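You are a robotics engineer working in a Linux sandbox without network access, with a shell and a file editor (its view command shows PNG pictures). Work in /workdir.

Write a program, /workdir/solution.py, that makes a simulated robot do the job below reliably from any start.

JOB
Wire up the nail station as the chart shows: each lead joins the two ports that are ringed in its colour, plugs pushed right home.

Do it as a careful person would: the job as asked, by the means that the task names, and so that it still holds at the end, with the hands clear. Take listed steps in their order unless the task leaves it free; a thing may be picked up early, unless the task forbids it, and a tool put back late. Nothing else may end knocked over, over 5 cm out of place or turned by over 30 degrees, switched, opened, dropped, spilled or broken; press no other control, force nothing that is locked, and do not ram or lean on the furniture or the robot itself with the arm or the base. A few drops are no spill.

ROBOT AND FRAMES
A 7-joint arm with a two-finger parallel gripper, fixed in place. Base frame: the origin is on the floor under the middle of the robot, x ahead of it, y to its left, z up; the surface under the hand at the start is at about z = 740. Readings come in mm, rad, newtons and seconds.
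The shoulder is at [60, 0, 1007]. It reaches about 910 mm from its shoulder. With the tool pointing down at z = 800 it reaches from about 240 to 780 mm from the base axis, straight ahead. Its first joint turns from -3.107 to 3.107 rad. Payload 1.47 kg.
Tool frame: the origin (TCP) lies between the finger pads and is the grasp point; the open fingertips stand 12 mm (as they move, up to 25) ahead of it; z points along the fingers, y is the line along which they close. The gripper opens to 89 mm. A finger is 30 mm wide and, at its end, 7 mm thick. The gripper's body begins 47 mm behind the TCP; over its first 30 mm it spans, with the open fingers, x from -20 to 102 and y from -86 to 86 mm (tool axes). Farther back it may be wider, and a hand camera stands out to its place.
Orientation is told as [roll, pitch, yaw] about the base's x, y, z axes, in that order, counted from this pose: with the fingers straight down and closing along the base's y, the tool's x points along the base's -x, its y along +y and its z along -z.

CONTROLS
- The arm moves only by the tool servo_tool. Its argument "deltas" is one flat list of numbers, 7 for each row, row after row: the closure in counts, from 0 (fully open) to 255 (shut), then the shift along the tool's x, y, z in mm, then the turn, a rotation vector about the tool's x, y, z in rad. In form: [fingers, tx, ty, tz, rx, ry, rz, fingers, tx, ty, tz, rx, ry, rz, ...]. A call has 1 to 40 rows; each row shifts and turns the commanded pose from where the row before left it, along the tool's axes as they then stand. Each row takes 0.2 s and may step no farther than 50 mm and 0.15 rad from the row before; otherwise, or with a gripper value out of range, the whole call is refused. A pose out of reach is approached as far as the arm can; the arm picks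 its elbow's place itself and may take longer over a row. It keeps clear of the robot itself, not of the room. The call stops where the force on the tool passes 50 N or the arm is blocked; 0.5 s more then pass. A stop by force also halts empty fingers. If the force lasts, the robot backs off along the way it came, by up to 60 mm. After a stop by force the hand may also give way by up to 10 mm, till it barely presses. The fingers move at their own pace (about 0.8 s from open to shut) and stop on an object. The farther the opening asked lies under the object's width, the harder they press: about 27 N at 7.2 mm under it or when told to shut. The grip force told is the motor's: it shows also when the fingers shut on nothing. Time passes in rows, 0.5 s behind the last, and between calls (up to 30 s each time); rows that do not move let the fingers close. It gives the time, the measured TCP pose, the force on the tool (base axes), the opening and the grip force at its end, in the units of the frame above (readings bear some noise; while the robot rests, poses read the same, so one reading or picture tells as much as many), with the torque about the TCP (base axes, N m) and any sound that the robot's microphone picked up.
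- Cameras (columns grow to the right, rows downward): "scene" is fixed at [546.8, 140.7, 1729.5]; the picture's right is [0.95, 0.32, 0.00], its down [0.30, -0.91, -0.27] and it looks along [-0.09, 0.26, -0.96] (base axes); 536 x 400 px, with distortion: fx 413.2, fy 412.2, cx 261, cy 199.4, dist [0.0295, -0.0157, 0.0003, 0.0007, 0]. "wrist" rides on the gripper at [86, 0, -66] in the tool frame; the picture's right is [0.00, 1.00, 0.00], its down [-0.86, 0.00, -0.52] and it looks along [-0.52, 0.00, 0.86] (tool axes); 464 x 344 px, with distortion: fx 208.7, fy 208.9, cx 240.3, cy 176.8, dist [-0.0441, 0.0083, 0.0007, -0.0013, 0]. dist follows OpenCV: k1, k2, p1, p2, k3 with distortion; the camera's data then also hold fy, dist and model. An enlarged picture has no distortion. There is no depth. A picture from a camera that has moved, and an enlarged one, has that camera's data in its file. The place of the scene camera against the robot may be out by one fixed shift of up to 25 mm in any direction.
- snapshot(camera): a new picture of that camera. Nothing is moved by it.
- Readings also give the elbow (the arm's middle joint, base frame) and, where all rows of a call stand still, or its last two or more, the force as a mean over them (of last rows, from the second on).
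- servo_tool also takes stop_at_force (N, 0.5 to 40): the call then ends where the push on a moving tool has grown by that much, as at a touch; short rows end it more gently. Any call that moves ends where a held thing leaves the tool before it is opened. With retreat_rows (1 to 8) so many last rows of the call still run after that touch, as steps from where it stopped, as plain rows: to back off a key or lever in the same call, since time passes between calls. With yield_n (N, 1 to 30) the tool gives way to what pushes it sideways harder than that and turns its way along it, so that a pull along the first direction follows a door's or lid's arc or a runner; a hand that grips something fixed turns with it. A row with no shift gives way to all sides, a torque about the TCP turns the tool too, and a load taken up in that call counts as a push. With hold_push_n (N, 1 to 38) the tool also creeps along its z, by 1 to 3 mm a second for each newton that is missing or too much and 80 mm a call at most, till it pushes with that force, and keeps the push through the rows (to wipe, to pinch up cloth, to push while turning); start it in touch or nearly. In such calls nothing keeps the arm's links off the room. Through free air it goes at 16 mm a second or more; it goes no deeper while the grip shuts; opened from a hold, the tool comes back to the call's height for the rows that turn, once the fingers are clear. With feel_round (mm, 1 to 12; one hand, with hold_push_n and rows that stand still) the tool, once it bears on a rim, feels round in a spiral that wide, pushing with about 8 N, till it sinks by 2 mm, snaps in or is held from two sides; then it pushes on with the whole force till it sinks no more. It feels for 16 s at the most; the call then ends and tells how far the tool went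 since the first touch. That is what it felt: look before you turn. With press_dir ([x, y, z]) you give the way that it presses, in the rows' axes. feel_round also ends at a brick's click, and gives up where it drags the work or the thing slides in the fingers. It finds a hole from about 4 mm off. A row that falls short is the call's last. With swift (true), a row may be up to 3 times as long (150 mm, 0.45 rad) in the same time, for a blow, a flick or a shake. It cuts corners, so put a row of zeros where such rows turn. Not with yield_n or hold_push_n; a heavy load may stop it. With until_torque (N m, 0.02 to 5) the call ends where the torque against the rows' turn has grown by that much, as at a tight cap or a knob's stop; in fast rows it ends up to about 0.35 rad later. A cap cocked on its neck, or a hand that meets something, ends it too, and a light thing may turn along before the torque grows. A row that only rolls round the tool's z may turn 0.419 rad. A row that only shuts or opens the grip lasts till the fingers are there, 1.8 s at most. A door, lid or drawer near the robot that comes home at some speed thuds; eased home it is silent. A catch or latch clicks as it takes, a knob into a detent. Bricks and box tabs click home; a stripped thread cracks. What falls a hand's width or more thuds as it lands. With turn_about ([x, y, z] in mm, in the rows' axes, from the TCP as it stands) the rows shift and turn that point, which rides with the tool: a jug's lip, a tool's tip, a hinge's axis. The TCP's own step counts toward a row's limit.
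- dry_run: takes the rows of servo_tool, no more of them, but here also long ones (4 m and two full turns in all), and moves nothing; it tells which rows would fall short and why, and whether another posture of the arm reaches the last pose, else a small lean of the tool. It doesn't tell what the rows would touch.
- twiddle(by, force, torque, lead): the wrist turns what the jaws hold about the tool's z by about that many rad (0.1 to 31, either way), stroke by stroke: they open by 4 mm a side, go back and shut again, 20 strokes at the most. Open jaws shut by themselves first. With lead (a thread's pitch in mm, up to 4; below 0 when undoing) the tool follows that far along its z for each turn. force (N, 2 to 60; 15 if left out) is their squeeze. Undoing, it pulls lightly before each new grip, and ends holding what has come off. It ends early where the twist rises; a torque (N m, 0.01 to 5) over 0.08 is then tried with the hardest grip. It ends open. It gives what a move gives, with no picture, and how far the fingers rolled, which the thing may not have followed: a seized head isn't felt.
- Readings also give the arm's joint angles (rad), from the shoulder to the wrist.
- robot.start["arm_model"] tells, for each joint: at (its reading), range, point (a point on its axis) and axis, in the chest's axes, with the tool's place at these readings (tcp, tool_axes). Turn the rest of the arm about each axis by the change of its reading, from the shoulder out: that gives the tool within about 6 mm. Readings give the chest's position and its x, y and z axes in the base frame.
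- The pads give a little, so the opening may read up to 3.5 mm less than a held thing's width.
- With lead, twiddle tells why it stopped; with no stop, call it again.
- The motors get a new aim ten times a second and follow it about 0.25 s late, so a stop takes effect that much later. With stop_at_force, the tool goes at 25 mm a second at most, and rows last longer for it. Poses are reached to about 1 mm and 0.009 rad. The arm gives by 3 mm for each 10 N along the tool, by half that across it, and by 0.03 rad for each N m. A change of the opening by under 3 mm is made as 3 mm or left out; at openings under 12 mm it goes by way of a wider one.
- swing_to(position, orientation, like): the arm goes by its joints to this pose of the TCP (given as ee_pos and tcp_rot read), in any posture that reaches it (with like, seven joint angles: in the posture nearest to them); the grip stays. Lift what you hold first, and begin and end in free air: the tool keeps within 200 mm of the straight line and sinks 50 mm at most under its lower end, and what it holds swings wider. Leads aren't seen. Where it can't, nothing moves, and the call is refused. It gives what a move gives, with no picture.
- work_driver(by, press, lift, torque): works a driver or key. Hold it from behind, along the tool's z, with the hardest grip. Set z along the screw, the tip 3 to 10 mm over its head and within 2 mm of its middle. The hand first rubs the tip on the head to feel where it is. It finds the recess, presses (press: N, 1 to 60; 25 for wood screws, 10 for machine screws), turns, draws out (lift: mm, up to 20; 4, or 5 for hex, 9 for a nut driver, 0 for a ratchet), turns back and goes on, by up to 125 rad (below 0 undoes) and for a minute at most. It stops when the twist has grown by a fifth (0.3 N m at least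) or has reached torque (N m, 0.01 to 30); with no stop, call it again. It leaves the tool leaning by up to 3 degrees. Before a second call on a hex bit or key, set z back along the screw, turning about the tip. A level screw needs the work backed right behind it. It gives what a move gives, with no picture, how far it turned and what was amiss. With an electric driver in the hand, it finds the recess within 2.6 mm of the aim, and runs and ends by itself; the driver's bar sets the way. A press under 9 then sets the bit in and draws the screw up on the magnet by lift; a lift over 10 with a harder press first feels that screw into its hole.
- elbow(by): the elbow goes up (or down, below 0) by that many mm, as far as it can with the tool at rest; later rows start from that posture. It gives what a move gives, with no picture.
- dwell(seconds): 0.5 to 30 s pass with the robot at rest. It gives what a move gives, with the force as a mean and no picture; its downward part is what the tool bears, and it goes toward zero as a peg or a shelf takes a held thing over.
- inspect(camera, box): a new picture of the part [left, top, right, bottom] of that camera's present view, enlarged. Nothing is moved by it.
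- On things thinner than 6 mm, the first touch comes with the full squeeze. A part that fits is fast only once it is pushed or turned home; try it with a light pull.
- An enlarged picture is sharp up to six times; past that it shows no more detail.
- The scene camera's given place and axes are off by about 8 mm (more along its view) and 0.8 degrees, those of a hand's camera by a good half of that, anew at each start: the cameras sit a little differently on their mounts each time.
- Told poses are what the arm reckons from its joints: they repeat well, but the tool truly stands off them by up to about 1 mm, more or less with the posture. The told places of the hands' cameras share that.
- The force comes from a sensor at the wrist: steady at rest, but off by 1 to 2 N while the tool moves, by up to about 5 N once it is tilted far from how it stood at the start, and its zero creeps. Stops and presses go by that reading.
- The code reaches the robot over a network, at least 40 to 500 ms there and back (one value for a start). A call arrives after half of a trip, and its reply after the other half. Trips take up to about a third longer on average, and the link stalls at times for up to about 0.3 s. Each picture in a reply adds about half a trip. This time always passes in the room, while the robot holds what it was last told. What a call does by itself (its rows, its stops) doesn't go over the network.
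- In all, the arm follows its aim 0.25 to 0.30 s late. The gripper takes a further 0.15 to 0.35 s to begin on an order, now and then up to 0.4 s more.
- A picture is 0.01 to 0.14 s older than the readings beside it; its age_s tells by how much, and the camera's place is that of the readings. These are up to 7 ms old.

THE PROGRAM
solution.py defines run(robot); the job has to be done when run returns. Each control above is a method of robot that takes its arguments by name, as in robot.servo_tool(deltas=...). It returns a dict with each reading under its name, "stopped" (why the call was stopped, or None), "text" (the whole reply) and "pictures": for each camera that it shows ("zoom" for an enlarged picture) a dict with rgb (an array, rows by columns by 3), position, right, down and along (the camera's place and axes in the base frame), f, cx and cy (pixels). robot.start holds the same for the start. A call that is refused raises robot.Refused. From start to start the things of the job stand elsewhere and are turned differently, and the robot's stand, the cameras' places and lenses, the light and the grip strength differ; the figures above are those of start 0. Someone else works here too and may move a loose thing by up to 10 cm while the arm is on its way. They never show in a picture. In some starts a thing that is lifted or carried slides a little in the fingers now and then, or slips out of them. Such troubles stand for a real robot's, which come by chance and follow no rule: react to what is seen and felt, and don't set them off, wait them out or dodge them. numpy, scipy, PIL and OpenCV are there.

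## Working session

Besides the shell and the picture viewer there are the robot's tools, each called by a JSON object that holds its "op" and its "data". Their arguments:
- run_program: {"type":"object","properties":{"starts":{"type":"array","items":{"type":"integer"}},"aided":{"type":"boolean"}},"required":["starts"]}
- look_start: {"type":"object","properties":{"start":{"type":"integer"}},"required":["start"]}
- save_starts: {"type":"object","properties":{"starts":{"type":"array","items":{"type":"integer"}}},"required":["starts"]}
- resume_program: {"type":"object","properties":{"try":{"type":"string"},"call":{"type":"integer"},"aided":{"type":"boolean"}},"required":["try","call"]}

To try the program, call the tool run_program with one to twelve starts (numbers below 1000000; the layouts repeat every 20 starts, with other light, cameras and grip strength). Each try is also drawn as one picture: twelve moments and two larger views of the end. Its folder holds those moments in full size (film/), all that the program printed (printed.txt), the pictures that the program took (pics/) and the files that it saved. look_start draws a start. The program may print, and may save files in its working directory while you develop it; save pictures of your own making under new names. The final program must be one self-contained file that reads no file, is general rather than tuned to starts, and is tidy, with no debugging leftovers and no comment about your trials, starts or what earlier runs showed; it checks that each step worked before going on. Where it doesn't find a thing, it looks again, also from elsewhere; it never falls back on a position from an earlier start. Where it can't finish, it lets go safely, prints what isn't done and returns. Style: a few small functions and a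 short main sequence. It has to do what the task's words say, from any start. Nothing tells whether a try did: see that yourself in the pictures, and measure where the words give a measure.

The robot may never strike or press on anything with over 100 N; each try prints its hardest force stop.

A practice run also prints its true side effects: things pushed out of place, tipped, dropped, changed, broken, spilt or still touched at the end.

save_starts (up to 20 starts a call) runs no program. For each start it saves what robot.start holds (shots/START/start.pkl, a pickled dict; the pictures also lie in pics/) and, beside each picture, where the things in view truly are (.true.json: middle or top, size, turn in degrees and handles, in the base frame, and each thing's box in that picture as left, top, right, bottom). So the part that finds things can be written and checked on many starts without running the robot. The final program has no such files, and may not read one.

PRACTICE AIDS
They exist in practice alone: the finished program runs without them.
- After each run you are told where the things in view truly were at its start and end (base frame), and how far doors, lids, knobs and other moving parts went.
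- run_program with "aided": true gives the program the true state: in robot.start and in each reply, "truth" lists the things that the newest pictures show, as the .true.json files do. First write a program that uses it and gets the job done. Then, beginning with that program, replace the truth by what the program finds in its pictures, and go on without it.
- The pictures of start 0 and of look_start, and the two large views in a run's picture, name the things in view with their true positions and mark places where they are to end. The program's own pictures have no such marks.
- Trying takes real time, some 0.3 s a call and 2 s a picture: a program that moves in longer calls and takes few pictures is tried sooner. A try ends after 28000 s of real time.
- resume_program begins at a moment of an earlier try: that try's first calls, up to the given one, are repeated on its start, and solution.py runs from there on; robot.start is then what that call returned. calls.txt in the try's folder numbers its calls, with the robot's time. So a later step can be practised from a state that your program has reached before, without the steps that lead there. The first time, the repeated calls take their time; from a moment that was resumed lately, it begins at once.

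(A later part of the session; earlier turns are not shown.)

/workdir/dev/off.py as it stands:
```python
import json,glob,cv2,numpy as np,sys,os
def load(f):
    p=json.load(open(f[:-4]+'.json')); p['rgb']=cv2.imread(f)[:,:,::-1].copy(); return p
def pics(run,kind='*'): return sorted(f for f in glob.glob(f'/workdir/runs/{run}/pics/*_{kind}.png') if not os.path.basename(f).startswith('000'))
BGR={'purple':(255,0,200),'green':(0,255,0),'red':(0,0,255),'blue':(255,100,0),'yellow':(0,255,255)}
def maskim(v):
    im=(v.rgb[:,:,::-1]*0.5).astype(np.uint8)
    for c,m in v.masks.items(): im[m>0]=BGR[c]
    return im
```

```bash
cd /workdir && echo 28; grep -nE "MOVE|TROUBLE|set down|^down|draw out|carry|close look|stopped|seats" runs/014_start28/log.txt | cut -c1-260; echo 31; grep -nE "MOVE|TROUBLE|set down|^down|draw out|carry|close look|stopped|overview" runs/014_start31/log.txt | cut -c1-300
```

```text
28
2:seats [('p', -4.0, -0.35), ('p', -4.0, -0.6), ('g', -4.0, -0.35), ('g', -4.0, -0.54), ('r', -4.0, -0.34), ('r', -4.0, -0.47), ('b', -4.0, -0.48), ('b', -4.0, -0.53), ('y', -4.0, -0.46), ('y', -4.0, -0.4)]
5:MOVE red 40 try 1 t 34.6
8:down 0 [0.1 0.2 0.1] [-0.1 -0.   0.1]
10:carry 0.0 -0.0
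19:seats [('p', -4.0, -0.35), ('p', -4.0, -0.61), ('g', -4.0, -0.35), ('g', -4.0, -0.52), ('r', -4.0, -0.37), ('r+', -1.5, 0.83), ('b', -4.0, -0.48), ('b', -4.0, -0.51), ('y', -4.0, -0.46), ('y', -4.0, -0.4)]
22:MOVE red -28 try 1 t 78.1
25:down 0 [ 0.4  0.3 -0.1] [ 0.1  0.2 -0.1]
27:carry 0.0 0.0
36:seats [('p', -4.0, -0.34), ('p', -4.0, -0.59), ('g', -4.0, -0.35), ('g', -4.0, -0.52), ('r+', -0.5, 0.83), ('r+', -1.0, 0.83), ('b', -4.0, -0.48), ('b', -4.0, -0.52), ('y', -4.0, -0.47), ('y', -4.0, -0.41)]
39:MOVE blue 205 try 1 t 122.0
42:down 0 [-0.4 -0.3 -0.9] [0.  0.2 0.1]
44:carry 0.0 -0.0
55:seats [('p', -4.0, -0.35), ('p', -4.0, -0.61), ('g', -4.0, -0.36), ('g', -4.0, -0.54), ('r+', -1.0, 0.87), ('r+', -1.5, 0.84), ('b', -4.0, -0.49), ('b+', 0.0, 0.88), ('y', -4.0, -0.46), ('y', -4.0, -0.41)]
58:MOVE green -70 try 1 t 171.1
61:down 0 [-0.2 -0.3  0.3] [-0.1 -0.1  0.2]
63:carry 0.0 0.0
73:seats [('p', -4.0, -0.34), ('p', -4.0, -0.59), ('g+', 0.0, 0.85), ('g', -4.0, -0.54), ('r+', 0.0, 0.86), ('r+', -1.5, 0.83), ('b', -4.0, -0.49), ('b+', 1.5, 0.85), ('y', -4.0, -0.46), ('y', -4.0, -0.38)]
76:MOVE green -219 try 1 t 219.0
79:down 0 [ 0.7 -0.4 -0.3] [-0.   0.3  0.2]
81:carry 0.0 0.0
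91:seats [('p', -4.0, -0.36), ('p', -4.0, -0.6), ('g+', 0.0, 0.84), ('g+', -1.5, 0.8), ('r+', 0.5, 0.86), ('r+', -1.5, 0.85), ('b', -4.0, -0.48), ('b+', -1.0, 0.89), ('y', -4.0, -0.47), ('y', -4.0, -0.4)]
94:MOVE blue 82 try 1 t 264.9
97:down 0 [-0.  -0.1  0.5] [-0.3  0.4  0.2]
99:carry 0.0 -0.0
110:seats [('p', -4.0, -0.37), ('p', -4.0, -0.61), ('g+', 0.0, 0.81), ('g+', -1.5, 0.76), ('r+', 0.5, 0.86), ('r+', -1.0, 0.84), ('b+', 1.5, 0.79), ('b+', -1.5, 0.86), ('y', -4.0, -0.47), ('y', -4.0, -0.41)]
113:MOVE purple -329 try 1 t 312.9
116:down 0 [ 0.2 -0.1  0.2] [0.1 0.  0.1]
118:carry 0.0 0.13
144:  stopped: stopped in row 4: the force on the tool passed its limit at 57 N (the readings are from after the stop); the commanded pose is now the measured one [-31.3 -35.3   5.5]
146:seats [('p', -4.0, -0.32), ('p', 1.0, 0.59), ('g+', 0.0, 0.82), ('g+', -1.0, 0.8), ('r+', -0.5, 0.87), ('r+', -1.5, 0.84), ('b+', 0.5, 0.85), ('b+', 0.5, 0.86), ('y', -4.0, -0.47), ('y', -4.0, -0.39)]
149:MOVE purple -329 try 2 t 394.1
150:close look 4.5 0.72
151:down 0 [-0.2 -0.5 -0.4] [-0.2  0.1  0. ]
162:seats [('p', -4.0, -0.35), ('p', 3.5, 0.78), ('g+', 0.0, 0.81), ('g+', -1.0, 0.82), ('r+', 0.0, 0.83), ('r+', -1.0, 0.81), ('b+', 1.0, 0.79), ('b+', 0.5, 0.83), ('y', -4.0, -0.46), ('y', -4.0, -0.41)]
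165:MOVE purple -329 try 3 t 435.3
166:close look 5.5 0.68
167:down 0 [-0.4  0.6 -0.6] [0.1 0.1 0.2]
178:seats [('p', -4.0, -0.34), ('p+', 2.5, 0.81), ('g+', 0.0, 0.83), ('g+', -1.0, 0.8), ('r+', 0.0, 0.87), ('r+', -1.5, 0.83), ('b+', 1.0, 0.81), ('b+', 0.5, 0.83), ('y', -4.0, -0.46), ('y', -4.0, -0.39)]
181:MOVE purple -112 try 1 t 474.3
184:down 0 [-0.6  0.1 -0.2] [-0.1  0.1  0.3]
186:carry 0.0 0.0
195:seats [('p+', 0.0, 0.9), ('p+', 2.5, 0.8), ('g+', 1.0, 0.83), ('g+', -0.5, 0.8), ('r+', 0.0, 0.86), ('r+', -1.0, 0.84), ('b+', 1.0, 0.82), ('b+', 0.0, 0.88), ('y', -4.0, -0.46), ('y', -4.0, -0.4)]
198:MOVE yellow 305 try 1 t 525.3
201:down 0 [ 0.6  0.6 -0.1] [-0.2  0.1  0.1]
203:carry 0.0 -0.15
215:seats [('p+', 0.5, 0.86), ('p+', 2.5, 0.8), ('g+', 0.5, 0.82), ('g+', -1.0, 0.81), ('r+', -1.0, 0.87), ('r+', -1.5, 0.86), ('b+', 1.0, 0.83), ('b+', 0.5, 0.86), ('y', -4.0, -0.47), ('y+', 0.5, 0.89)]
218:MOVE yellow 124 try 1 t 582.5
221:down 0 [-0.1  0.4 -0.5] [-0.1 -0.2  0.6]
223:carry 0.0 -0.0
234:seats [('p+', -0.5, 0.87), ('p+', 2.5, 0.79), ('g+', 0.5, 0.81), ('g+', -0.5, 0.79), ('r+', -0.5, 0.84), ('r+', -0.5, 0.81), ('b+', 1.5, 0.83), ('b+', -0.5, 0.84), ('y+', 2.5, 0.81), ('y+', 0.0, 0.85)]
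31
3:overview 0 115 10 [('y', -202, -35, -1, 0.87), ('y', -280, -35, -1, 0.86), ('b', -86, -163, -13, 0.85), ('b', -10, -143, -12, 0.85), ('p', 234, -81, -4, 0.82), ('p', 312, -76, -2, 0.79), ('g', 167, -76, 1, 0.75), ('g', 89, -78, 0, 0.73), ('r', -66, -74, -9, 0.67), ('r', 12, -64, -6, 0.66)]
5:MOVE yellow 306 try 1 t 33.1
8:down 0 [ 0.1 -0.8  0. ] [ 0.1 -0.1  0.4]
10:carry 0.0 -0.04
23:overview 0 115 9 [('y', -202, -35, 0, 0.88), ('b', -86, -163, -13, 0.86), ('b', -10, -143, -12, 0.85), ('p', 234, -81, -3, 0.81), ('p', 312, -76, -2, 0.79), ('g', 167, -76, 0, 0.77), ('g', 89, -78, 0, 0.74), ('r', -66, -74, -9, 0.69), ('r', 12, -64, -6, 0.67)]
25:MOVE green -70 try 1 t 82.2
28:down 0 [-0.3  0.   0.1] [-0.2  0.   0.4]
30:carry 0.0 0.0
40:overview 0 115 8 [('y', -201, -36, 0, 0.88), ('b', -9, -143, -12, 0.86), ('b', -85, -163, -13, 0.85), ('p', 234, -82, -3, 0.79), ('p', 312, -76, -3, 0.79), ('g', 169, -75, 10, 0.75), ('r', 12, -64, -6, 0.69), ('r', -66, -74, -9, 0.69)]
42:MOVE yellow 124 try 1 t 123.8
45:down 0 [ 0.2 -0.1 -0.1] [-0.4 -0.   0.3]
47:carry 0.0 -0.0
60:overview 0 115 7 [('b', -85, -163, -14, 0.87), ('b', -9, -143, -13, 0.86), ('p', 234, -81, -4, 0.81), ('p', 312, -76, -3, 0.79), ('g', 169, -76, 11, 0.74), ('r', -66, -74, -8, 0.69), ('r', 12, -64, -7, 0.66)]
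62:MOVE purple -329 try 1 t 172.3
65:down 0 [-0.5 -0.1 -0.6] [-0.4 -0.2  0. ]
67:carry 0.0 0.0
78:overview 0 115 6 [('b', -10, -143, -13, 0.83), ('b', -86, -162, -14, 0.83), ('p', 232, -80, -11, 0.81), ('g', 169, -75, 9, 0.77), ('r', 12, -62, -6, 0.66), ('r', -66, -73, -8, 0.65)]
80:MOVE green -220 try 1 t 218.0
83:down 0 [-0.4  0.4 -0.1] [-0.6 -0.   0.1]
85:carry 0.0 0.0
96:overview 0 115 5 [('b', -10, -143, -12, 0.84), ('b', -86, -163, -13, 0.82), ('r', 12, -64, -7, 0.67), ('r', -66, -74, -8, 0.65)]
97:overview 180 80 5 [('b', -10, -143, -12, 0.84), ('b', -85, -163, -13, 0.82), ('p', 232, -80, -12, 0.78), ('r', 12, -64, -8, 0.73), ('r', -66, -74, -8, 0.71)]
99:MOVE purple -112 try 1 t 267.6
102:down -16 [-0.1  0.3 12.9] [-0.4  0.1  0.3]
103:down -8 [0.6 0.5 0.3] [-0.2  0.   0.2]
106:  stopped: stopped in row 2: the force on the tool changed by as much as was asked; the commanded pose now lies on the row's line, as far along as the tool got [ 0.1  0.4 -0.5]
107:  stopped: stopped in row 1: the held thing left the tool; the commanded pose is now the measured one [-1.1 -0.1 -0.3]
108:  stopped: stopped in row 5: the force on the tool changed by as much as was asked; the commanded pose now lies on the row's line, as far along as the tool got [ 0.6  2.9 -1.1]
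109:set down 1.0 [-34.6  38.3  -1. ]
110:TROUBLE purple the lead is caught
112:overview 0 115 5 [('b', -10, -143, -13, 0.84), ('b', -86, -163, -14, 0.83), ('r', 12, -64, -6, 0.65), ('r', -66, -74, -8, 0.64)]
113:overview 180 80 5 [('b', -10, -143, -13, 0.84), ('b', -86, -163, -14, 0.83), ('r', 11, -64, -8, 0.72), ('r', -66, -74, -8, 0.71)]
114:overview -180 80 5 [('b', -85, -163, -12, 0.86), ('b', -10, -143, -13, 0.84), ('r', -65, -74, -7, 0.73), ('r', 12, -64, -6, 0.73)]
115:overview 0 230 5 [('b', -85, -163, -12, 0.86), ('b', -10, -143, -13, 0.84), ('r', -65, -74, -7, 0.73), ('r', 12, -64, -6, 0.73)]
117:MOVE blue 82 try 1 t 317.2
120:down 0 [0.2 0.3 0.4] [-0.5 -0.1  0.1]
122:carry 0.0 -0.0
134:overview 0 115 4 [('b', -128, -138, -31, 0.81), ('r', 13, -64, -6, 0.67)]
135:overview 180 80 4 [('b', -128, -139, -32, 0.84), ('r', 12, -64, -8, 0.73)]
136:overview -180 80 4 [('b', -128, -139, -32, 0.84), ('r', 12, -64, -8, 0.73), ('r', -65, -74, -5, 0.66)]
137:overview 0 230 4 [('b', -128, -139, -32, 0.84), ('r', 12, -64, -8, 0.73), ('r', -65, -74, -5, 0.66)]
139:MOVE red -28 try 1 t 377.9
142:down 0 [ 0.5 -0.6  0.1] [-0.2  0.3  0. ]
144:carry 0.0 -0.0
155:overview 0 115 3 [('b', -130, -140, -48, 0.82), ('r', -66, -77, -5, 0.65)]
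156:overview 180 80 3 [('b', -129, -141, -49, 0.85), ('r', -65, -77, -4, 0.66)]
157:overview -180 80 3 [('b', -129, -141, -49, 0.85), ('r', -66, -78, -5, 0.73)]
158:overview 0 230 3 [('b', -129, -141, -49, 0.85), ('r', -66, -78, -5, 0.73)]
160:MOVE red 40 try 1 t 434.0
163:down 0 [ 0.1 -0.1  0.4] [0.7 0.1 0.8]
165:carry 0.0 -0.0
175:overview 0 115 2 [('b', -129, -141, -48, 0.83)]
176:overview 180 80 2 [('b', -128, -141, -48, 0.85)]
177:overview -180 80 2 [('b', -128, -141, -48, 0.85)]
178:overview 0 230 2 [('b', -128, -141, -48, 0.85)]
180:MOVE blue 205 try 1 t 488.3
183:down 0 [0.1 0.1 0.2] [-0.1 -0.2 -0.4]
185:carry 0.0 -0.0
197:overview 0 115 1 []
198:overview 180 80 1 []
199:overview -180 80 1 []
200:overview 0 230 1 []
```

View /workdir/runs/014_start31/film.png

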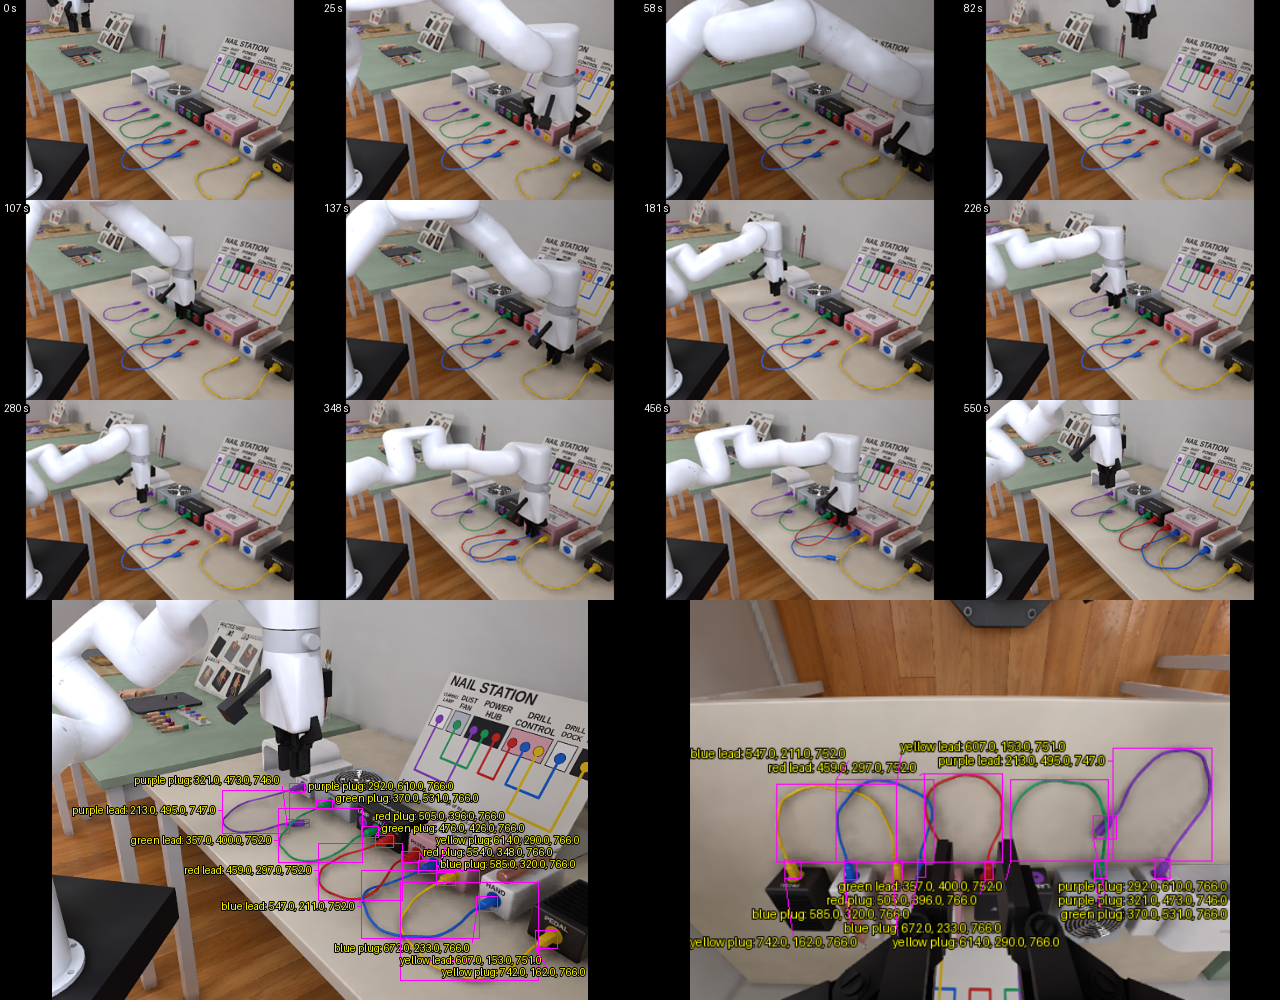

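```bash
cd /workdir && sed -n 113,178p runs/014_start28/log.txt | cut -c1-200; echo; grep -n "MOVE" runs/014_start32/log.txt
```

```text
MOVE purple -329 try 1 t 312.9
hover [207.7 695.4 746.5] 39.29 0.83 moved [ 0.5 -1.6  0. ] -1.99
slant 0.04 0.13 room 62.45 j7 -2.54 landings [0, -12, 12] elbow [89.9, 268.1, 1131.9]
down 0 [ 0.2 -0.1  0.2] [0.1 0.  0.1]
width 12.8 27.8
carry 0.0 0.13
  truth in hand [-0.6  0.4 -0.3] -45.0 90 [781.0, 796.0]
hold [-19.5   0.   24.6] 0.04 slid [0.4 1.9] -0.1 match 0.83 0.81 pose [234.4, 617.6, 811.8] [0.126, -0.04, 0.78]
ready [-0.4  0.5 -0.3] [-0.2  0.1  0.3]
  push 4.7 gap 8.0 [1.1 1. ] [0.2 2.7]  12.8
  push 9.6 gap 6.2 [1.2 1.2] [-1.6  3.6]  12.8
  push 15.7 gap 5.5 [1.3 1.3] [-2.9  5.6]  12.8
  push 20.8 gap 4.7 [1.2 1.4] [-3.9  5.6]  12.8
  push 26.5 gap 4.0 [1.2 1.6] [-4.2  5.5]  12.8
  push 29.8 gap 4.1 [1.2 1.6] [-3.2  4.9]  13.2
  push 27.8 gap 1.9 [1.2 0.9] [0.1 2.3]  13.2
  push 32.5 gap 1.7 [1.1 0.9] [-1.6  4. ]  12.8
  push 31.5 gap 1.4 [1.  0.8] [-0.4  3.2]  12.8
  push 31.6 gap 1.4 [1.  0.8] [-0.4  3. ]  12.8
  push 30.8 gap 1.5 [0.8 0.8] [1.9 1. ]  12.8
  push 31.1 gap 1.5 [0.8 0.8] [2.  1.2]  12.8
  push 32.9 gap 1.1 [0.8 0.7] [1.7 2.5]  12.8
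  push 33.4 gap 1.1 [0.8 0.7] [1.6 2.6]  12.8
  push 32.7 gap 0.3 [1.  0.5] [2.1 1.1]  12.8
  push 32.7 gap 0.3 [1.  0.5] [2.3 1. ]  12.8
  push 33.2 gap -1.0 [0.9 0.4] [2.7 1.3]  12.8
  push 33.2 gap -1.1 [0.9 0.4] [2.7 1.4]  12.8
  push 33.1 gap -1.5 [0.8 0.4] [3.6 0.7]  12.8
  push 33.2 gap -1.5 [0.8 0.4] [3.7 0.6]  12.8
  push 32.2 gap -1.7 [0.7 0.5] [3.4 1.2]  12.8
  push 32.3 gap -1.7 [0.7 0.5] [3.3 1. ]  12.8
  stopped: stopped in row 4: the force on the tool passed its limit at 57 N (the readings are from after the stop); the commanded pose is now the measured one [-31.3 -35.3   5.5]
  push 47.1 gap -2.4 [1.  0.4] [-2.8  5.5]  13.2
seats [('p', -4.0, -0.32), ('p', 1.0, 0.59), ('g+', 0.0, 0.82), ('g+', -1.0, 0.8), ('r+', -0.5, 0.87), ('r+', -1.5, 0.84), ('b+', 0.5, 0.85), ('b+', 0.5, 0.86), ('y', -4.0, -0.47), ('y', -4.0, -0.39)]
overview 0 115 3 [('y', -304, -93, -33, 0.93), ('y', -369, -137, -34, 0.9), ('p', 327, -72, 24, 0.88)]
costs [(-1.5, 'p'), (1.8, 'y'), (1.8, 'y'), (3.2, 'y'), (3.3, 'p')]
MOVE purple -329 try 2 t 394.1
close look 4.5 0.72
down 0 [-0.2 -0.5 -0.4] [-0.2  0.1  0. ]
width 7.6
  push 7.8 gap 6.4 [ 0.8 -0.9] [-1.2  1.8]  7.6
  push 11.1 gap 6.3 [ 1.2 -2.3] [-1.2  1.7]  7.6
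  push 15.5 gap 6.0 [ 2.3 -3.2] [-1.2  0.8]  7.6
  push 20.4 gap 5.4 [ 3.  -3.9] [-2.  2.]  7.6
  push 24.7 gap 5.1 [ 3.2 -4.1] [-2.   2.5]  7.6
  push 30.1 gap 4.8 [ 3.7 -4.8] [-2.9  3.1]  7.6
  push 31.0 gap 3.0 [ 3.6 -5.3] [-2.8  2.8]  8.4
  push 34.9 gap 2.3 [ 4.1 -5.3] [-3.6  2.7]  8.4
  push 41.1 gap 2.0 [ 4.2 -5.3] [-4.6  3.5]  8.4
seats [('p', -4.0, -0.35), ('p', 3.5, 0.78), ('g+', 0.0, 0.81), ('g+', -1.0, 0.82), ('r+', 0.0, 0.83), ('r+', -1.0, 0.81), ('b+', 1.0, 0.79), ('b+', 0.5, 0.83), ('y', -4.0, -0.46), ('y', -4.0, -0.41)]
overview 0 115 3 [('y', -304, -93, -34, 0.94), ('y', -369, -136, -34, 0.9), ('p', 327, -72, 25, 0.86)]
costs [(0.0, 'p'), (1.8, 'y'), (1.8, 'y'), (3.2, 'y'), (3.3, 'p')]
MOVE purple -329 try 3 t 435.3
close look 5.5 0.68
down 0 [-0.4  0.6 -0.6] [0.1 0.1 0.2]
width 7.6
  push 5.3 gap 6.8 [ 1.  -0.3] [-1.   2.1]  7.6
  push 11.4 gap 6.6 [ 1.2 -0.4] [-2.6  2.8]  7.6
  push 16.8 gap 6.1 [ 1.8 -1.2] [-3.3  3.3]  7.6
  push 20.4 gap 5.9 [ 1.8 -1.2] [-2.8  3.8]  7.6
  push 23.5 gap 5.6 [ 2.1 -1.5] [-3.3  4.1]  7.6
  push 28.6 gap 5.3 [ 2.6 -2. ] [-3.6  4. ]  7.6
  push 30.8 gap 3.4 [ 2.7 -2.3] [-2.9  3.2]  8.0
  push 32.6 gap 2.3 [ 2.5 -2.7] [-2.7  3.5]  8.4
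  push 39.6 gap 1.8 [ 2.7 -2.7] [-4.6  4.5]  8.4
seats [('p', -4.0, -0.34), ('p+', 2.5, 0.81), ('g+', 0.0, 0.83), ('g+', -1.0, 0.8), ('r+', 0.0, 0.87), ('r+', -1.5, 0.83), ('b+', 1.0, 0.81), ('b+', 0.5, 0.83), ('y', -4.0, -0.46), ('y', -4.0, -0.39)]

5:MOVE red -28 try 1 t 33.6
23:MOVE red 40 try 1 t 77.3
41:MOVE blue 206 try 1 t 121.1
60:MOVE green -70 try 1 t 166.7
79:MOVE blue 82 try 1 t 215.7
103:MOVE green -220 try 1 t 274.3
120:MOVE yellow 306 try 1 t 319.6
139:MOVE yellow 125 try 1 t 367.2
162:MOVE purple -330 try 1 t 425.6
181:MOVE purple -112 try 1 t 477.5
```

```bash
cd /workdir && for s in 21 23 27 28 29 30 31 32; do echo $s; grep -E "push|MOVE" runs/014_start$s/log.txt | awk '/MOVE/{printf "\n%s %s: ", $2,$3} /push/{s=($0 ~ /snap/)?"*":""; printf "%s@%s%s ", $2,$4,s}'; echo; done
```

```text
21

red 40: 4.1@7.8 8.2@6.3 12.1@4.9 15.5@4.3 20.7@3.4 16.3@-0.8* 19.8@-1.2 
blue 83: 2.3@11.0 6.1@9.7 6.4@6.3 9.8@5.4 14.3@4.4 17.9@4.0 24.5@3.4 21.9@0.1* 24.3@-0.0 
blue 205: 2.2@10.5 2.7@7.4 5.5@5.5 9.2@4.2 8.1@1.4 11.8@-0.3* 14.7@-0.3 
red -28: 3.9@6.8 6.3@5.3 9.8@4.1 9.8@0.9* 10.9@-0.0 
green -70: 4.0@7.5 7.1@6.4 10.9@5.0 14.4@2.7 13.9@0.4* 16.0@-0.1 
green -220: 2.5@6.7 6.0@5.2 8.9@3.5 9.8@0.6 10.7@-1.3* 16.1@-1.4 
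yellow 305: 11.2@13.9 4.4@8.6 7.5@7.5 11.3@6.6 16.2@5.9 20.3@4.7 16.0@0.8* 21.6@0.6 
yellow 124: 4.4@11.1 3.7@8.6 7.3@7.3 12.6@6.1 15.0@5.2 11.8@1.3* 15.9@1.2 
purple -330: 5.0@7.7 7.9@6.2 11.6@5.3 15.0@4.4 14.4@0.5* 14.1@-0.1 
purple -112: 3.6@6.8 5.7@5.3 10.0@3.7 10.0@0.5* 12.6@-0.2 
23

red -28: 4.4@8.0 7.8@6.1 10.7@4.7 7.7@0.9* 11.0@0.8 
blue 82: 2.3@11.2 6.0@9.3 6.2@6.9 11.4@5.4 15.1@4.4 17.0@1.8 16.6@-0.1* 19.6@-0.4 
blue 205: 2.0@10.8 2.7@7.5 5.6@6.0 8.5@4.1 8.3@1.5* 11.6@0.6 
red 40: 4.2@7.5 8.5@5.9 13.2@4.6 15.9@3.8 14.2@-0.0* 17.7@-0.1 
green -70: 4.9@6.9 9.4@5.1 10.1@2.9 13.6@0.7* 18.6@0.4 
green -219: 4.2@8.0 8.5@6.0 15.3@4.8 21.1@3.5 16.7@-0.3* 22.8@-0.3 
purple -329: 3.2@7.7 6.1@6.5 10.2@4.9 14.4@3.8 11.5@-0.3* 14.9@-0.4 
purple -112: 3.3@7.9 7.2@5.9 12.0@4.5 12.0@2.2 13.8@0.2* 18.9@-0.0 
yellow 305: 
yellow 305: 3.5@11.7 7.3@9.8 6.7@7.4 11.7@6.4 15.9@5.4 20.2@4.6 15.6@0.5* 19.3@-0.0 
yellow 124: 0.4@9.7 3.6@8.6 7.9@7.1 11.7@6.3 18.4@6.3 23.2@6.0 27.5@5.7 30.7@5.6 35.0@4.5 36.1@2.9 20.3@-5.9 
yellow 124: 5.0@3.6 9.9@3.3 16.2@2.9* 18.1@2.3 
27

red -28: 4.5@7.6 8.3@5.9 13.8@4.7 12.5@1.6* 14.9@-0.1 
red 41: 5.4@7.1 9.1@6.1 14.6@4.5 20.1@3.5 16.9@-0.3* 21.7@-0.7 
blue 205: 1.9@10.4 3.8@7.4 6.6@5.3 10.8@4.3 14.3@1.4 14.4@-0.9* 20.4@-1.0 
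blue 82: 2.7@10.6 4.0@8.0 7.5@5.6 11.6@5.0 11.4@1.2* 13.0@-0.3 
green -69: 3.9@7.9 8.8@5.7 10.2@3.9 11.0@1.2* 17.5@1.1 
green -219: 4.8@8.0 8.8@6.2 12.9@5.5 16.6@4.7 13.5@0.3* 17.7@0.3 
purple -329: 4.1@8.2 8.1@7.2 11.7@5.6 14.0@5.0 14.9@1.5* 15.1@0.3 
purple -111: 4.5@7.4 7.7@6.2 12.4@4.7 11.2@1.8* 13.8@0.2 
yellow 304: 0.9@10.7 4.0@8.8 4.1@5.8 7.8@4.6 12.0@3.4 14.2@2.6 13.1@-1.0* 17.3@-1.1 
yellow 124: 1.3@9.8 3.3@7.6 4.8@5.5 7.5@4.0 9.7@1.8 10.8@-0.4* 13.7@-0.8 
28

red 40: 5.2@7.0 7.6@5.8 12.5@4.3 10.7@0.9* 13.1@-0.0 
red -28: 2.9@7.8 7.0@6.0 10.4@4.6 11.1@1.2* 12.1@0.2 
blue 205: 1.0@10.8 3.1@7.9 4.7@6.0 9.0@4.3 9.6@1.9 12.1@0.0* 15.6@-0.1 
green -70: 5.8@7.1 8.9@6.2 14.6@4.7 17.5@3.9 15.9@-0.1* 19.6@-0.1 
green -219: 3.1@7.3 6.9@6.0 11.8@4.5 16.6@3.5 16.1@-0.1* 17.4@-0.8 
blue 82: 2.5@10.2 4.2@7.7 6.4@5.8 9.7@5.0 11.3@2.1 14.3@-0.3* 19.0@-0.3 
purple -329: 4.7@8.0 9.6@6.2 15.7@5.5 20.8@4.7 26.5@4.0 29.8@4.1 27.8@1.9 32.5@1.7 31.5@1.4 31.6@1.4 30.8@1.5 31.1@1.5 32.9@1.1 33.4@1.1 32.7@0.3 32.7@0.3 33.2@-1.0 33.2@-1.1 33.1@-1.5 33.2@-1.5 32.2@-1.7 32.3@-1.7 47.1@-2.4 
purple -329: 7.8@6.4 11.1@6.3 15.5@6.0 20.4@5.4 24.7@5.1 30.1@4.8 31.0@3.0 34.9@2.3 41.1@2.0 
purple -329: 5.3@6.8 11.4@6.6 16.8@6.1 20.4@5.9 23.5@5.6 28.6@5.3 30.8@3.4 32.6@2.3 39.6@1.8 
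purple -112: 3.7@7.1 7.2@5.6 10.8@4.3 10.7@0.9* 13.1@0.3 
yellow 305: 5.2@10.7 5.6@8.5 7.9@7.1 12.2@6.0 16.3@4.9 20.1@4.4 18.3@0.8* 22.9@0.6 
yellow 124: 3.3@10.6 6.5@8.9 5.8@6.4 11.1@5.0 15.0@4.2 12.8@0.5* 15.4@-0.3 
29

red 40: 3.3@8.0 7.8@6.7 11.7@5.6 15.5@4.7 20.4@3.3 17.6@-0.5* 21.5@-0.5 
red -28: 4.8@7.8 9.0@6.2 13.0@5.2 13.4@1.8* 14.4@0.9 
green -69: 5.1@8.1 9.0@6.6 13.2@5.7 17.0@4.7 14.0@1.1* 19.1@0.9 
green -219: 3.2@8.2 7.8@6.7 12.2@5.0 15.8@4.1 12.0@0.0* 19.8@-0.1 
blue 82: 2.5@10.2 5.5@8.7 6.2@6.3 13.6@6.1 17.2@5.5 24.4@5.0 27.5@4.7 28.2@2.6 24.6@-1.7* 28.6@-1.9 
yellow 305: 4.2@11.5 7.1@10.7 6.5@7.7 12.0@6.7 16.2@5.7 18.7@5.2 14.8@0.6* 20.4@0.4 
yellow 124: 3.7@11.4 7.8@10.2 7.2@7.6 12.1@6.3 16.4@5.8 20.5@4.7 17.3@0.7* 22.1@0.6 
blue 205: 1.9@10.9 5.1@9.0 5.7@6.0 9.7@5.0 13.7@3.6 11.7@0.2* 13.5@-0.5 
purple -329: 3.8@7.8 8.0@6.0 12.2@5.2 16.0@4.2 20.9@3.4 17.7@-0.9* 21.1@-0.9 
purple -112: 3.0@7.6 6.4@5.6 9.9@4.1 8.9@1.2* 10.8@0.0 
30

purple -329: 3.5@7.1 6.8@5.8 10.2@4.5 13.9@3.8 13.6@0.6* 13.6@-0.6 
blue 82: 2.4@10.5 3.0@7.9 5.1@6.7 9.4@4.6 9.0@1.1* 11.3@0.4 
red 40: 5.0@7.9 10.1@6.1 13.5@5.5 17.6@4.4 16.5@1.1* 19.1@-0.1 
red -28: 6.8@8.4 11.4@7.1 15.3@6.1 19.2@5.3 15.7@1.4* 20.4@1.2 
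blue 205: 3.4@10.9 3.7@8.6 7.5@6.9 11.9@5.1 11.6@2.0* 11.8@0.9 
green -219: 2.2@7.4 5.7@5.8 9.4@4.2 14.0@3.2 11.3@-1.1* 15.7@-1.2 
green -70: 4.2@7.7 7.6@5.8 11.6@4.8 10.7@1.5* 10.9@0.3 
purple -112: 7.5@8.0 11.2@6.4 15.0@5.7 14.7@2.9 16.9@0.8* 21.3@0.7 
yellow 305: 4.7@11.5 4.8@8.4 9.6@7.2 14.3@5.6 11.5@1.9* 13.4@1.5 
yellow 124: 5.6@11.8 9.8@10.6 10.5@8.3 17.2@7.7 21.2@6.4 25.0@5.5 23.0@2.1* 23.6@0.8 
31

yellow 306: 3.5@10.9 6.3@9.7 6.3@7.1 10.2@5.9 14.5@5.1 17.3@4.0 15.3@0.1* 19.2@-0.1 
green -70: 4.1@8.0 7.4@6.1 11.4@4.7 10.8@1.9* 10.8@0.6 
yellow 124: 5.0@11.4 7.7@10.7 8.0@7.8 13.6@6.7 16.9@6.1 21.7@5.1 18.3@1.2* 20.7@0.8 
purple -329: 2.9@7.1 7.7@4.9 12.6@3.7 12.9@0.6 16.2@-1.2* 21.3@-1.3 
green -220: 4.7@6.9 8.5@5.0 14.1@3.8 13.1@0.6 17.1@-1.1* 24.4@-1.1 
purple -112: 
blue 82: 3.7@10.7 6.1@8.6 8.1@6.5 12.6@5.2 18.0@4.3 17.3@0.9* 18.3@-0.2 
red -28: 5.6@7.7 9.3@6.0 14.8@4.6 16.4@1.8 18.7@-0.2* 25.0@-0.4 
red 40: 3.3@7.2 6.9@5.0 10.9@3.8 10.2@0.3* 12.2@-0.4 
blue 205: 4.1@10.8 5.0@8.4 9.4@6.3 12.8@5.5 18.0@4.6 15.9@0.7* 19.5@0.4 
32

red -28: 5.8@8.2 10.1@6.4 14.7@5.3 18.8@4.2 16.4@0.8* 19.6@0.8 
red 40: 4.5@8.1 8.5@6.7 12.1@5.5 17.1@4.5 15.7@1.6* 18.9@0.1 
blue 206: 2.3@11.3 7.4@9.8 7.9@6.3 11.7@5.7 17.6@4.5 15.8@0.8* 15.4@0.7 
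green -70: 5.9@8.1 10.2@7.2 13.3@5.9 19.5@4.7 23.3@4.0 19.8@-0.1* 25.7@-0.1 
blue 82: 11.4@13.8 17.6@13.7 3.5@11.7 8.1@9.7 9.0@7.2 17.9@7.1 24.0@6.7 26.0@5.5 27.6@3.1 28.0@0.4* 34.4@0.3 
green -220: 4.8@6.8 7.0@5.4 8.0@3.2 11.3@0.5* 15.9@0.3 
yellow 306: 4.2@11.5 4.2@9.4 9.2@7.3 13.8@6.1 16.8@5.4 13.2@1.7* 18.5@1.3 
yellow 125: 16.1@14.9 5.7@11.8 10.4@10.6 15.4@9.4 24.1@9.1 29.5@8.7 23.7@4.4 30.8@4.3 31.3@0.7 42.5@0.1 
purple -330: 8.3@7.1 9.7@6.4 14.5@5.2 18.4@4.2 20.4@3.2 22.5@0.6* 27.5@0.4 
purple -112: 7.1@8.2 11.2@6.9 15.9@6.1 21.2@5.1 16.9@1.5* 20.4@0.9 
```

```bash
cd /workdir && sed -n '79,101p;139,160p' runs/014_start32/log.txt | cut -c1-170; echo; grep -A22 "MOVE yellow 124 try 1" runs/014_start23/log.txt | cut -c1-170;  grep -A18 "MOVE blue 82 try 1" runs/014_start29/log.txt | cut -c1-170; head -c 1500 runs/014_start32/calls.txt; ls runs/014_start32
```

```text
MOVE blue 82 try 1 t 215.7
hover [511.5 281.7 746.5] 80.44 0.85 moved [-1.6 -0.4  0. ] 0.84
slant 0.0 -0.0 room 152.06 j7 2.09 landings [0, -12, 12] elbow [169.1, 121.9, 1256.1]
down 0 [-0.2  0.3 -0.1] [-0.3  0.2  0.2]
width 13.3 28.3
carry 0.0 -0.0
  truth in hand [-0.4  0.9 -0. ] -45.0 90 [782.0, 795.0]
hold [-19.2  -0.   23.2] 0.0 slid [0.6 0.6] -0.07 match 0.68 0.66 pose [524.2, 331.0, 811.2] [-0.002, 0.0, 0.789]
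ready [0.5 0.2 0.1] [-0.3  0.2  0.1]
  push 11.4 gap 13.8 [-0.5  0.2] [1.2 4.8]  12.8
  push 17.6 gap 13.7 [-0.5  0.4] [1.6 7.1]  12.8
ready [ 0.1  0.2 -0.2] [-0.6 -0.1  0. ]
  push 3.5 gap 11.7 [-0.8 -1.1] [-1.   1.2]  12.8
  push 8.1 gap 9.7 [-1.2 -0.5] [-0.5  3. ]  12.8
  push 9.0 gap 7.2 [-1.  -0.7] [0.1 1.8]  12.8
  push 17.9 gap 7.1 [-1.1 -0.6] [0.9 5.3]  12.8
  push 24.0 gap 6.7 [-1.1 -0.6] [1.6 5.7]  12.8
  push 26.0 gap 5.5 [-1.2 -1.1] [1.4 4.3]  12.8
  push 27.6 gap 3.1 [-1.3 -1.8] [0.9 3.5]  12.8
  push 28.0 gap 0.4 [-1.  -2.6] [0.8 0.9] snap 12.8
  push 34.4 gap 0.3 [-1.  -2.8] [0.9 2. ]  12.8
seats [('p', -4.0, -0.39), ('p', -4.0, -0.6), ('g+', 0.0, 0.85), ('g', -4.0, -0.61), ('r+', -0.5, 0.8), ('r+', -1.0, 0.88), ('b+', 1.0, 0.85), ('b+', 0.5, 0.89), ('y', -4
overview 0 115 5 [('y', -275, -68, -31, 0.9), ('y', -365, -105, -32, 0.87), ('p', 250, -117, -5, 0.82), ('p', 328, -110, -5, 0.81), ('g', 172, -142, 41, 0.79)]
MOVE yellow 125 try 1 t 367.2
hover [676.4 215.9 746.5] 4.47 0.84 moved [-0.1  0.3  0. ] -0.33
slant 0.0 -0.0 room 67.41 j7 2.85 landings [0, -12, 12] elbow [234.0, 226.8, 1089.1]
down 0 [0.2 0.1 0. ] [-0.4  0.3  0.2]
width 12.8 27.3
carry 0.0 -0.0
  truth in hand [-1.   0.5 -0.8] -45.0 87 [782.0, 797.0]
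hold [-19.2  -0.   23.4] 0.0 slid [0.1 0.3] -0.07 match 0.73 0.72 pose [554.6, 301.8, 811.6] [0.002, 0.0, 0.784]
ready [ 0.4 -0.4 -0.2] [-0.4  0.2  0.3]
  push 16.1 gap 14.9 [-0.4 -0.2] [2.7 4.8]  12.8
ready [ 0.5 -0.3  0.4] [-0.4 -0.1  0. ]
  push 5.7 gap 11.8 [-1.1  0.2] [0.1 1.9]  12.8
  push 10.4 gap 10.6 [-0.9  0.2] [0.8 3.1]  12.8
  push 15.4 gap 9.4 [-1.1 -0.2] [1.6 2.9]  12.8
  push 24.1 gap 9.1 [-1.1 -0.2] [3.7 5.4]  13.3
  push 29.5 gap 8.7 [-1.1 -0.2] [2.9 3.9]  13.3
  push 23.7 gap 4.4 [-0.9 -1.5] [ 1.3 -0.2]  12.8
  push 30.8 gap 4.3 [-0.9 -1.5] [2.4 1.8]  12.8
  push 31.3 gap 0.7 [-0.9 -2. ] [1.7 0.5]  12.8
  push 42.5 gap 0.1 [-1.  -2.4] [3.3 2.7]  12.8
seats [('p', -4.0, -0.35), ('p', -4.0, -0.6), ('g+', 0.5, 0.85), ('g+', -1.5, 0.86), ('r+', 0.0, 0.81), ('r+', 0.0, 0.87), ('b+', 1.5, 0.85), ('b+', 1.5, 0.87), ('y+', 3.
overview 0 115 2 [('p', 249, -117, -6, 0.82), ('p', 327, -111, -5, 0.79)]

MOVE yellow 124 try 1 t 486.3
hover [638.9 163.  746.5] 131.96 0.79 moved [-3.5  1.4  0. ] -2.76
slant 0.0 -0.0 room 166.58 j7 1.07 landings [0, -12, 12] elbow [274.9, 43.0, 1208.0]
down 0 [ 0.6 -0.1 -0.3] [-0.  -0.1  0. ]
width 12.8 27.9
carry 0.0 -0.0
  truth in hand [ 0.  -0.3 -2.5] -45.0 78 [779.0, 802.0]
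hold [-20.    0.   22.9] 0.0 slid [-0.3  0.3] 0.07 match 0.55 0.6 pose [553.2, 229.6, 811.4] [0.0, 0.002, 0.782]
ready [0.  0.6 0.5] [-0.2 -0.3  0.3]
  push 0.4 gap 9.7 [-0.   0.7] [-0.   0.6]  13.2
  push 3.6 gap 8.6 [0.1 0.7] [0.6 1.8]  13.2
  push 7.9 gap 7.1 [0.1 0.8] [1.1 3.5]  13.2
  push 11.7 gap 6.3 [-0.2  0.9] [1.3 3.9]  13.2
  push 18.4 gap 6.3 [-0.2  0.9] [2.1 5.2]  13.2
  push 23.2 gap 6.0 [-0.2  0.9] [2.5 6.5]  13.2
  push 27.5 gap 5.7 [-0.2  0.9] [3.2 7. ]  13.2
  push 30.7 gap 5.6 [0.1 0.7] [2.4 5.7]  13.2
  push 35.0 gap 4.5 [-0.2  0.4] [3.1 6.2]  13.2
  push 36.1 gap 2.9 [ 0.2 -0.2] [2.8 4.3]  13.2
  push 20.3 gap -5.9 [ 0.3 -1.1] [-1.3 -4.6]  12.8
seats [('p+', 0.0, 0.86), ('p+', -1.0, 0.77), ('g+', 0.0, 0.82), ('g+', -1.5, 0.82), ('r+', 0.0, 0.85), ('r+', -1.0, 0.85), ('b+', 0.0, 0.86), ('b+', -0.5, 0.89), ('y', 4
overview 0 115 0 []
costs [(-1.5, 'y')]
MOVE blue 82 try 1 t 220.4
hover [568.2 334.2 746.5] 32.81 0.83 moved [-0.8 -0.9  0. ] -1.09
slant 0.0 -0.0 room 9.08 j7 2.65 landings [0, -12] elbow [157.0, 225.0, 1176.1]
down 0 [-0.4  0.6 -0.6] [0.1 0.  0.1]
width 12.8 25.8
carry 0.0 -0.0
  truth in hand [ 0.3 -0.5 -1.3] -45.0 85 [780.0, 798.0]
hold [-19.5  -0.   22.8] 0.0 slid [ 0.5 -0.2] 0.03 match 0.84 0.86 pose [488.7, 295.2, 810.5] [0.005, 0.002, 0.785]
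ready [-0.4  0.1 -0. ] [-0.2  0.2  0.1]
  push 2.5 gap 10.2 [-0.2  0.5] [0.  1.5]  12.8
  push 5.5 gap 8.7 [-0.5  0.3] [0.4 2.3]  12.8
  push 6.2 gap 6.3 [-0.4  0.3] [-0.1  2.5]  12.8
  push 13.6 gap 6.1 [-0.5  0.5] [1.2 4.5]  12.8
  push 17.2 gap 5.5 [-0.3  0.6] [1.  4.2]  12.8
  push 24.4 gap 5.0 [-0.4  0.5] [2.8 7.2]  12.8
  push 27.5 gap 4.7 [-0.5  0.3] [2.7 5.4]  13.3
  push 28.2 gap 2.6 [-0.5 -0. ] [1.5 2.5]  13.3
  push 24.6 gap -1.7 [-0.5 -0.6] [0.1 0.4] snap 13.3
  push 28.6 gap -1.9 [-0.5 -0.6] [0.5 1.7]  13.3
1 0.2 s dry_run
2 3.2 s servo_tool
3 3.4 s snapshot
4 3.9 s dry_run
5 6.3 s servo_tool
6 6.5 s snapshot
7 7.0 s dry_run
8 9.4 s servo_tool
9 9.6 s snapshot
10 10.1 s dry_run
11 12.4 s servo_tool
12 12.7 s snapshot
13 13.1 s dry_run
14 15.7 s servo_tool
15 15.9 s snapshot
16 16.4 s dry_run
17 16.6 s dry_run
18 20.2 s servo_tool
19 21.3 s elbow
20 24.5 s servo_tool
21 24.7 s snapshot
22 25.2 s dry_run
23 27.4 s servo_tool
24 27.6 s snapshot
25 30.2 s servo_tool
26 30.5 s dry_run
27 33.6 s servo_tool
28 33.9 s inspect
29 34.3 s inspect
30 34.7 s inspect
31 36.5 s dry_run
32 38.7 s servo_tool
33 40.3 s servo_tool
34 40.5 s inspect
35 42.0 s servo_tool
36 45.0 s servo_tool
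37 46.6 s servo_tool
38 48.1 s servo_tool
39 50.5 s servo_tool
40 50.7 s dry_run
41 53.3 s servo_tool
42 53.5 s inspect
43 57.2 s servo_tool
44 59.2 s servo_tool
45 61.4 s servo_tool
46 63.0 s servo_tool
47 64.6 s servo_tool
48 66.2 s servo_tool
49 67.7 s servo_tool
50 69.3 s servo_tool
51 70.3 s servo_tool
52 71.7 s servo_tool
53 73.1 s servo_tool
54 74.3 s servo_tool
55 74.5 s dry_run
56 77.3 s servo_tool
57 77.5 s inspect
58 78.0 s inspect
59 78.4 s inspect
60 80.0 s dry_run
61 82.4 s servo_tool
62 84.0 s servo_tool
63 84.2 s inspect
64 85.6 s servo_tool
65 88.8 s servo_tool
66 90.2 s servo_tool
67 91.7 s servo_tool
68 94.1 s servo_tool
69 94.3 s dry_run
70 97.2 s servo_tool
71 97.5 s inspect
72 101.1 s servo_tool
73 103.0 s servo_tool
74 105.2 s servo_tool
75 106.8 s servo_tool
76 108.4 s servo_tool
77 110.0calls.txt
film
film.png
log.txt
pics
printed.txt
solution.py
```

```bash
cd /workdir && cat dev/mkres.py dev/mk.sh; ls dev; cat dev/t_hold.py; grep -n "inspect" runs/014_start32/calls.txt | awk '{printf "%s(%s) ", $1,$2}' | sed 's/[0-9]*://g'
```

```text
# usage: mkres.py run [extra.py] -> solution.py that resumes with that run's survey
import sys,re,pickle,os
run=sys.argv[1]
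os.system('sh /workdir/dev/mk.sh')
txt=open(f'/workdir/runs/{run}/log.txt').read()
m=re.search(r'mount (\[.*?\]) (\[.*\]) (\S+)',txt)
s=pickle.load(open('/workdir/shots/0/start.pkl','rb'))
tail=f'''

def resumed(robot):
    robot.start.setdefault("arm_model", {s["arm_model"]!r})
    arm = Arm(robot); arm.mount = np.array({m.group(1)})
    ports = [Port(c, np.array([x, y, PORT_Z]), 0, []) for c, x, y in {m.group(2)}]
    yaw = row_of(ports)[1]
    for p in ports: p.yaw = yaw
    log("mount", arm.mount.round(4).tolist(), [(p.colour, *p.centre[:2].round(1).tolist()) for p in ports], ports[0].yaw)
    arm.grip(NARROW_OPENING)
    views = arm.go_and_look(at_height(row_of(ports)[0] - 115 * heading(yaw), TABLE_Z + 375), yaw, boxes=OVERVIEW_BOXES)
    for p in ports: p.tries = 1
    for p in check_seats(views, ports): p.filled = True
    for p in ports: p.tries = int(p.filled)
    return arm, ports

def run(robot):
    arm, ports = resumed(robot)
    wire_up(arm, ports)
    print("done", sum(port.filled for port in ports), [port.tries for port in ports])
'''
if len(sys.argv)>2: tail+=open(sys.argv[2]).read()
open('/workdir/solution.py','a').write(tail)
cd /workdir; cat dev/p1_core.py dev/p2_plug.py dev/p3_act.py > solution.py; python3 -c "import ast;ast.parse(open('solution.py').read())"
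anom.py
base.py
layouts.py
mk.sh
mkres.py
mont.py
off.py
p1_core.py
p2_plug.py
p3_act.py
sol_008.py
t_adj.py
t_adj2.py
t_geo.py
t_hold.py
t_model.py
t_over.py
t_plug.py
t_seat.py
vis0.py
from off import *
import re,time
exec(open('/workdir/solution.py').read())
def log(*parts):
    with np.printoptions(precision=1, suppress=True): print(*[round(float(p), 2) if isinstance(p, (float, np.floating)) else p for p in parts])
class A(Arm):
    def __init__(s): pass
    def look(s,box): return s.v
for run in sys.argv[1:]:
    txt=open(f'/workdir/runs/{run}/'+('log.txt' if os.path.exists(f'/workdir/runs/{run}/log.txt') else 'printed.txt')).read()
    mount=np.array(eval(re.search(r'mount (\[.*?\])',txt).group(1)))
    holds=re.findall(r'hold \[(.*?)\] (\S+) .*?pose (\[.*?\]) (\[.*?\])',txt)
    zs=[f for f in pics(run,'zoom') if load(f)['f']>700]
    for (n,l,p,r),f in zip(holds,zs):
        a=A(); a.state={'ee_pos':eval(p),'tcp_rot':eval(r)}; a.v=View(load(f),mount)
        nose=np.array(n.split(),float)
        px=a.v.project(a.position+a.axes@(nose+[14,0,0]))[0].astype(int)
        c=max(COLOURS,key=lambda c:a.v.masks[c][px[1]-40:px[1]+40,px[0]-30:px[0]+30].sum())
        t=time.time()
        try: check_hold(a,Hold(c,nose,float(l)))
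        except Trouble as e: print(e)
28(33.9) 29(34.3) 30(34.7) 34(40.5) 42(53.5) 57(77.5) 58(78.0) 59(78.4) 63(84.2) 71(97.5) 86(121.3) 87(121.7) 88(122.1) 92(128.2) 100(141.3) 116(167.0) 117(167.4) 118(167.8) 122(173.5) 130(187.2) 146(215.9) 147(216.3) 148(216.7) 152(222.1) 160(236.9) 184(274.6) 185(275.0) 186(275.4) 190(281.2) 198(297.0) 212(319.9) 213(320.3) 214(320.7) 218(326.9) 226(341.0) 242(367.4) 243(367.8) 244(368.2) 248(373.9) 256(390.3) 279(425.9) 280(426.3) 281(426.7) 288(437.9) 296(451.3) 312(477.8) 313(478.2) 314(478.6) 318(485.5) 326(503.4) 341(527.4) 342(527.8) 343(528.2) 
```

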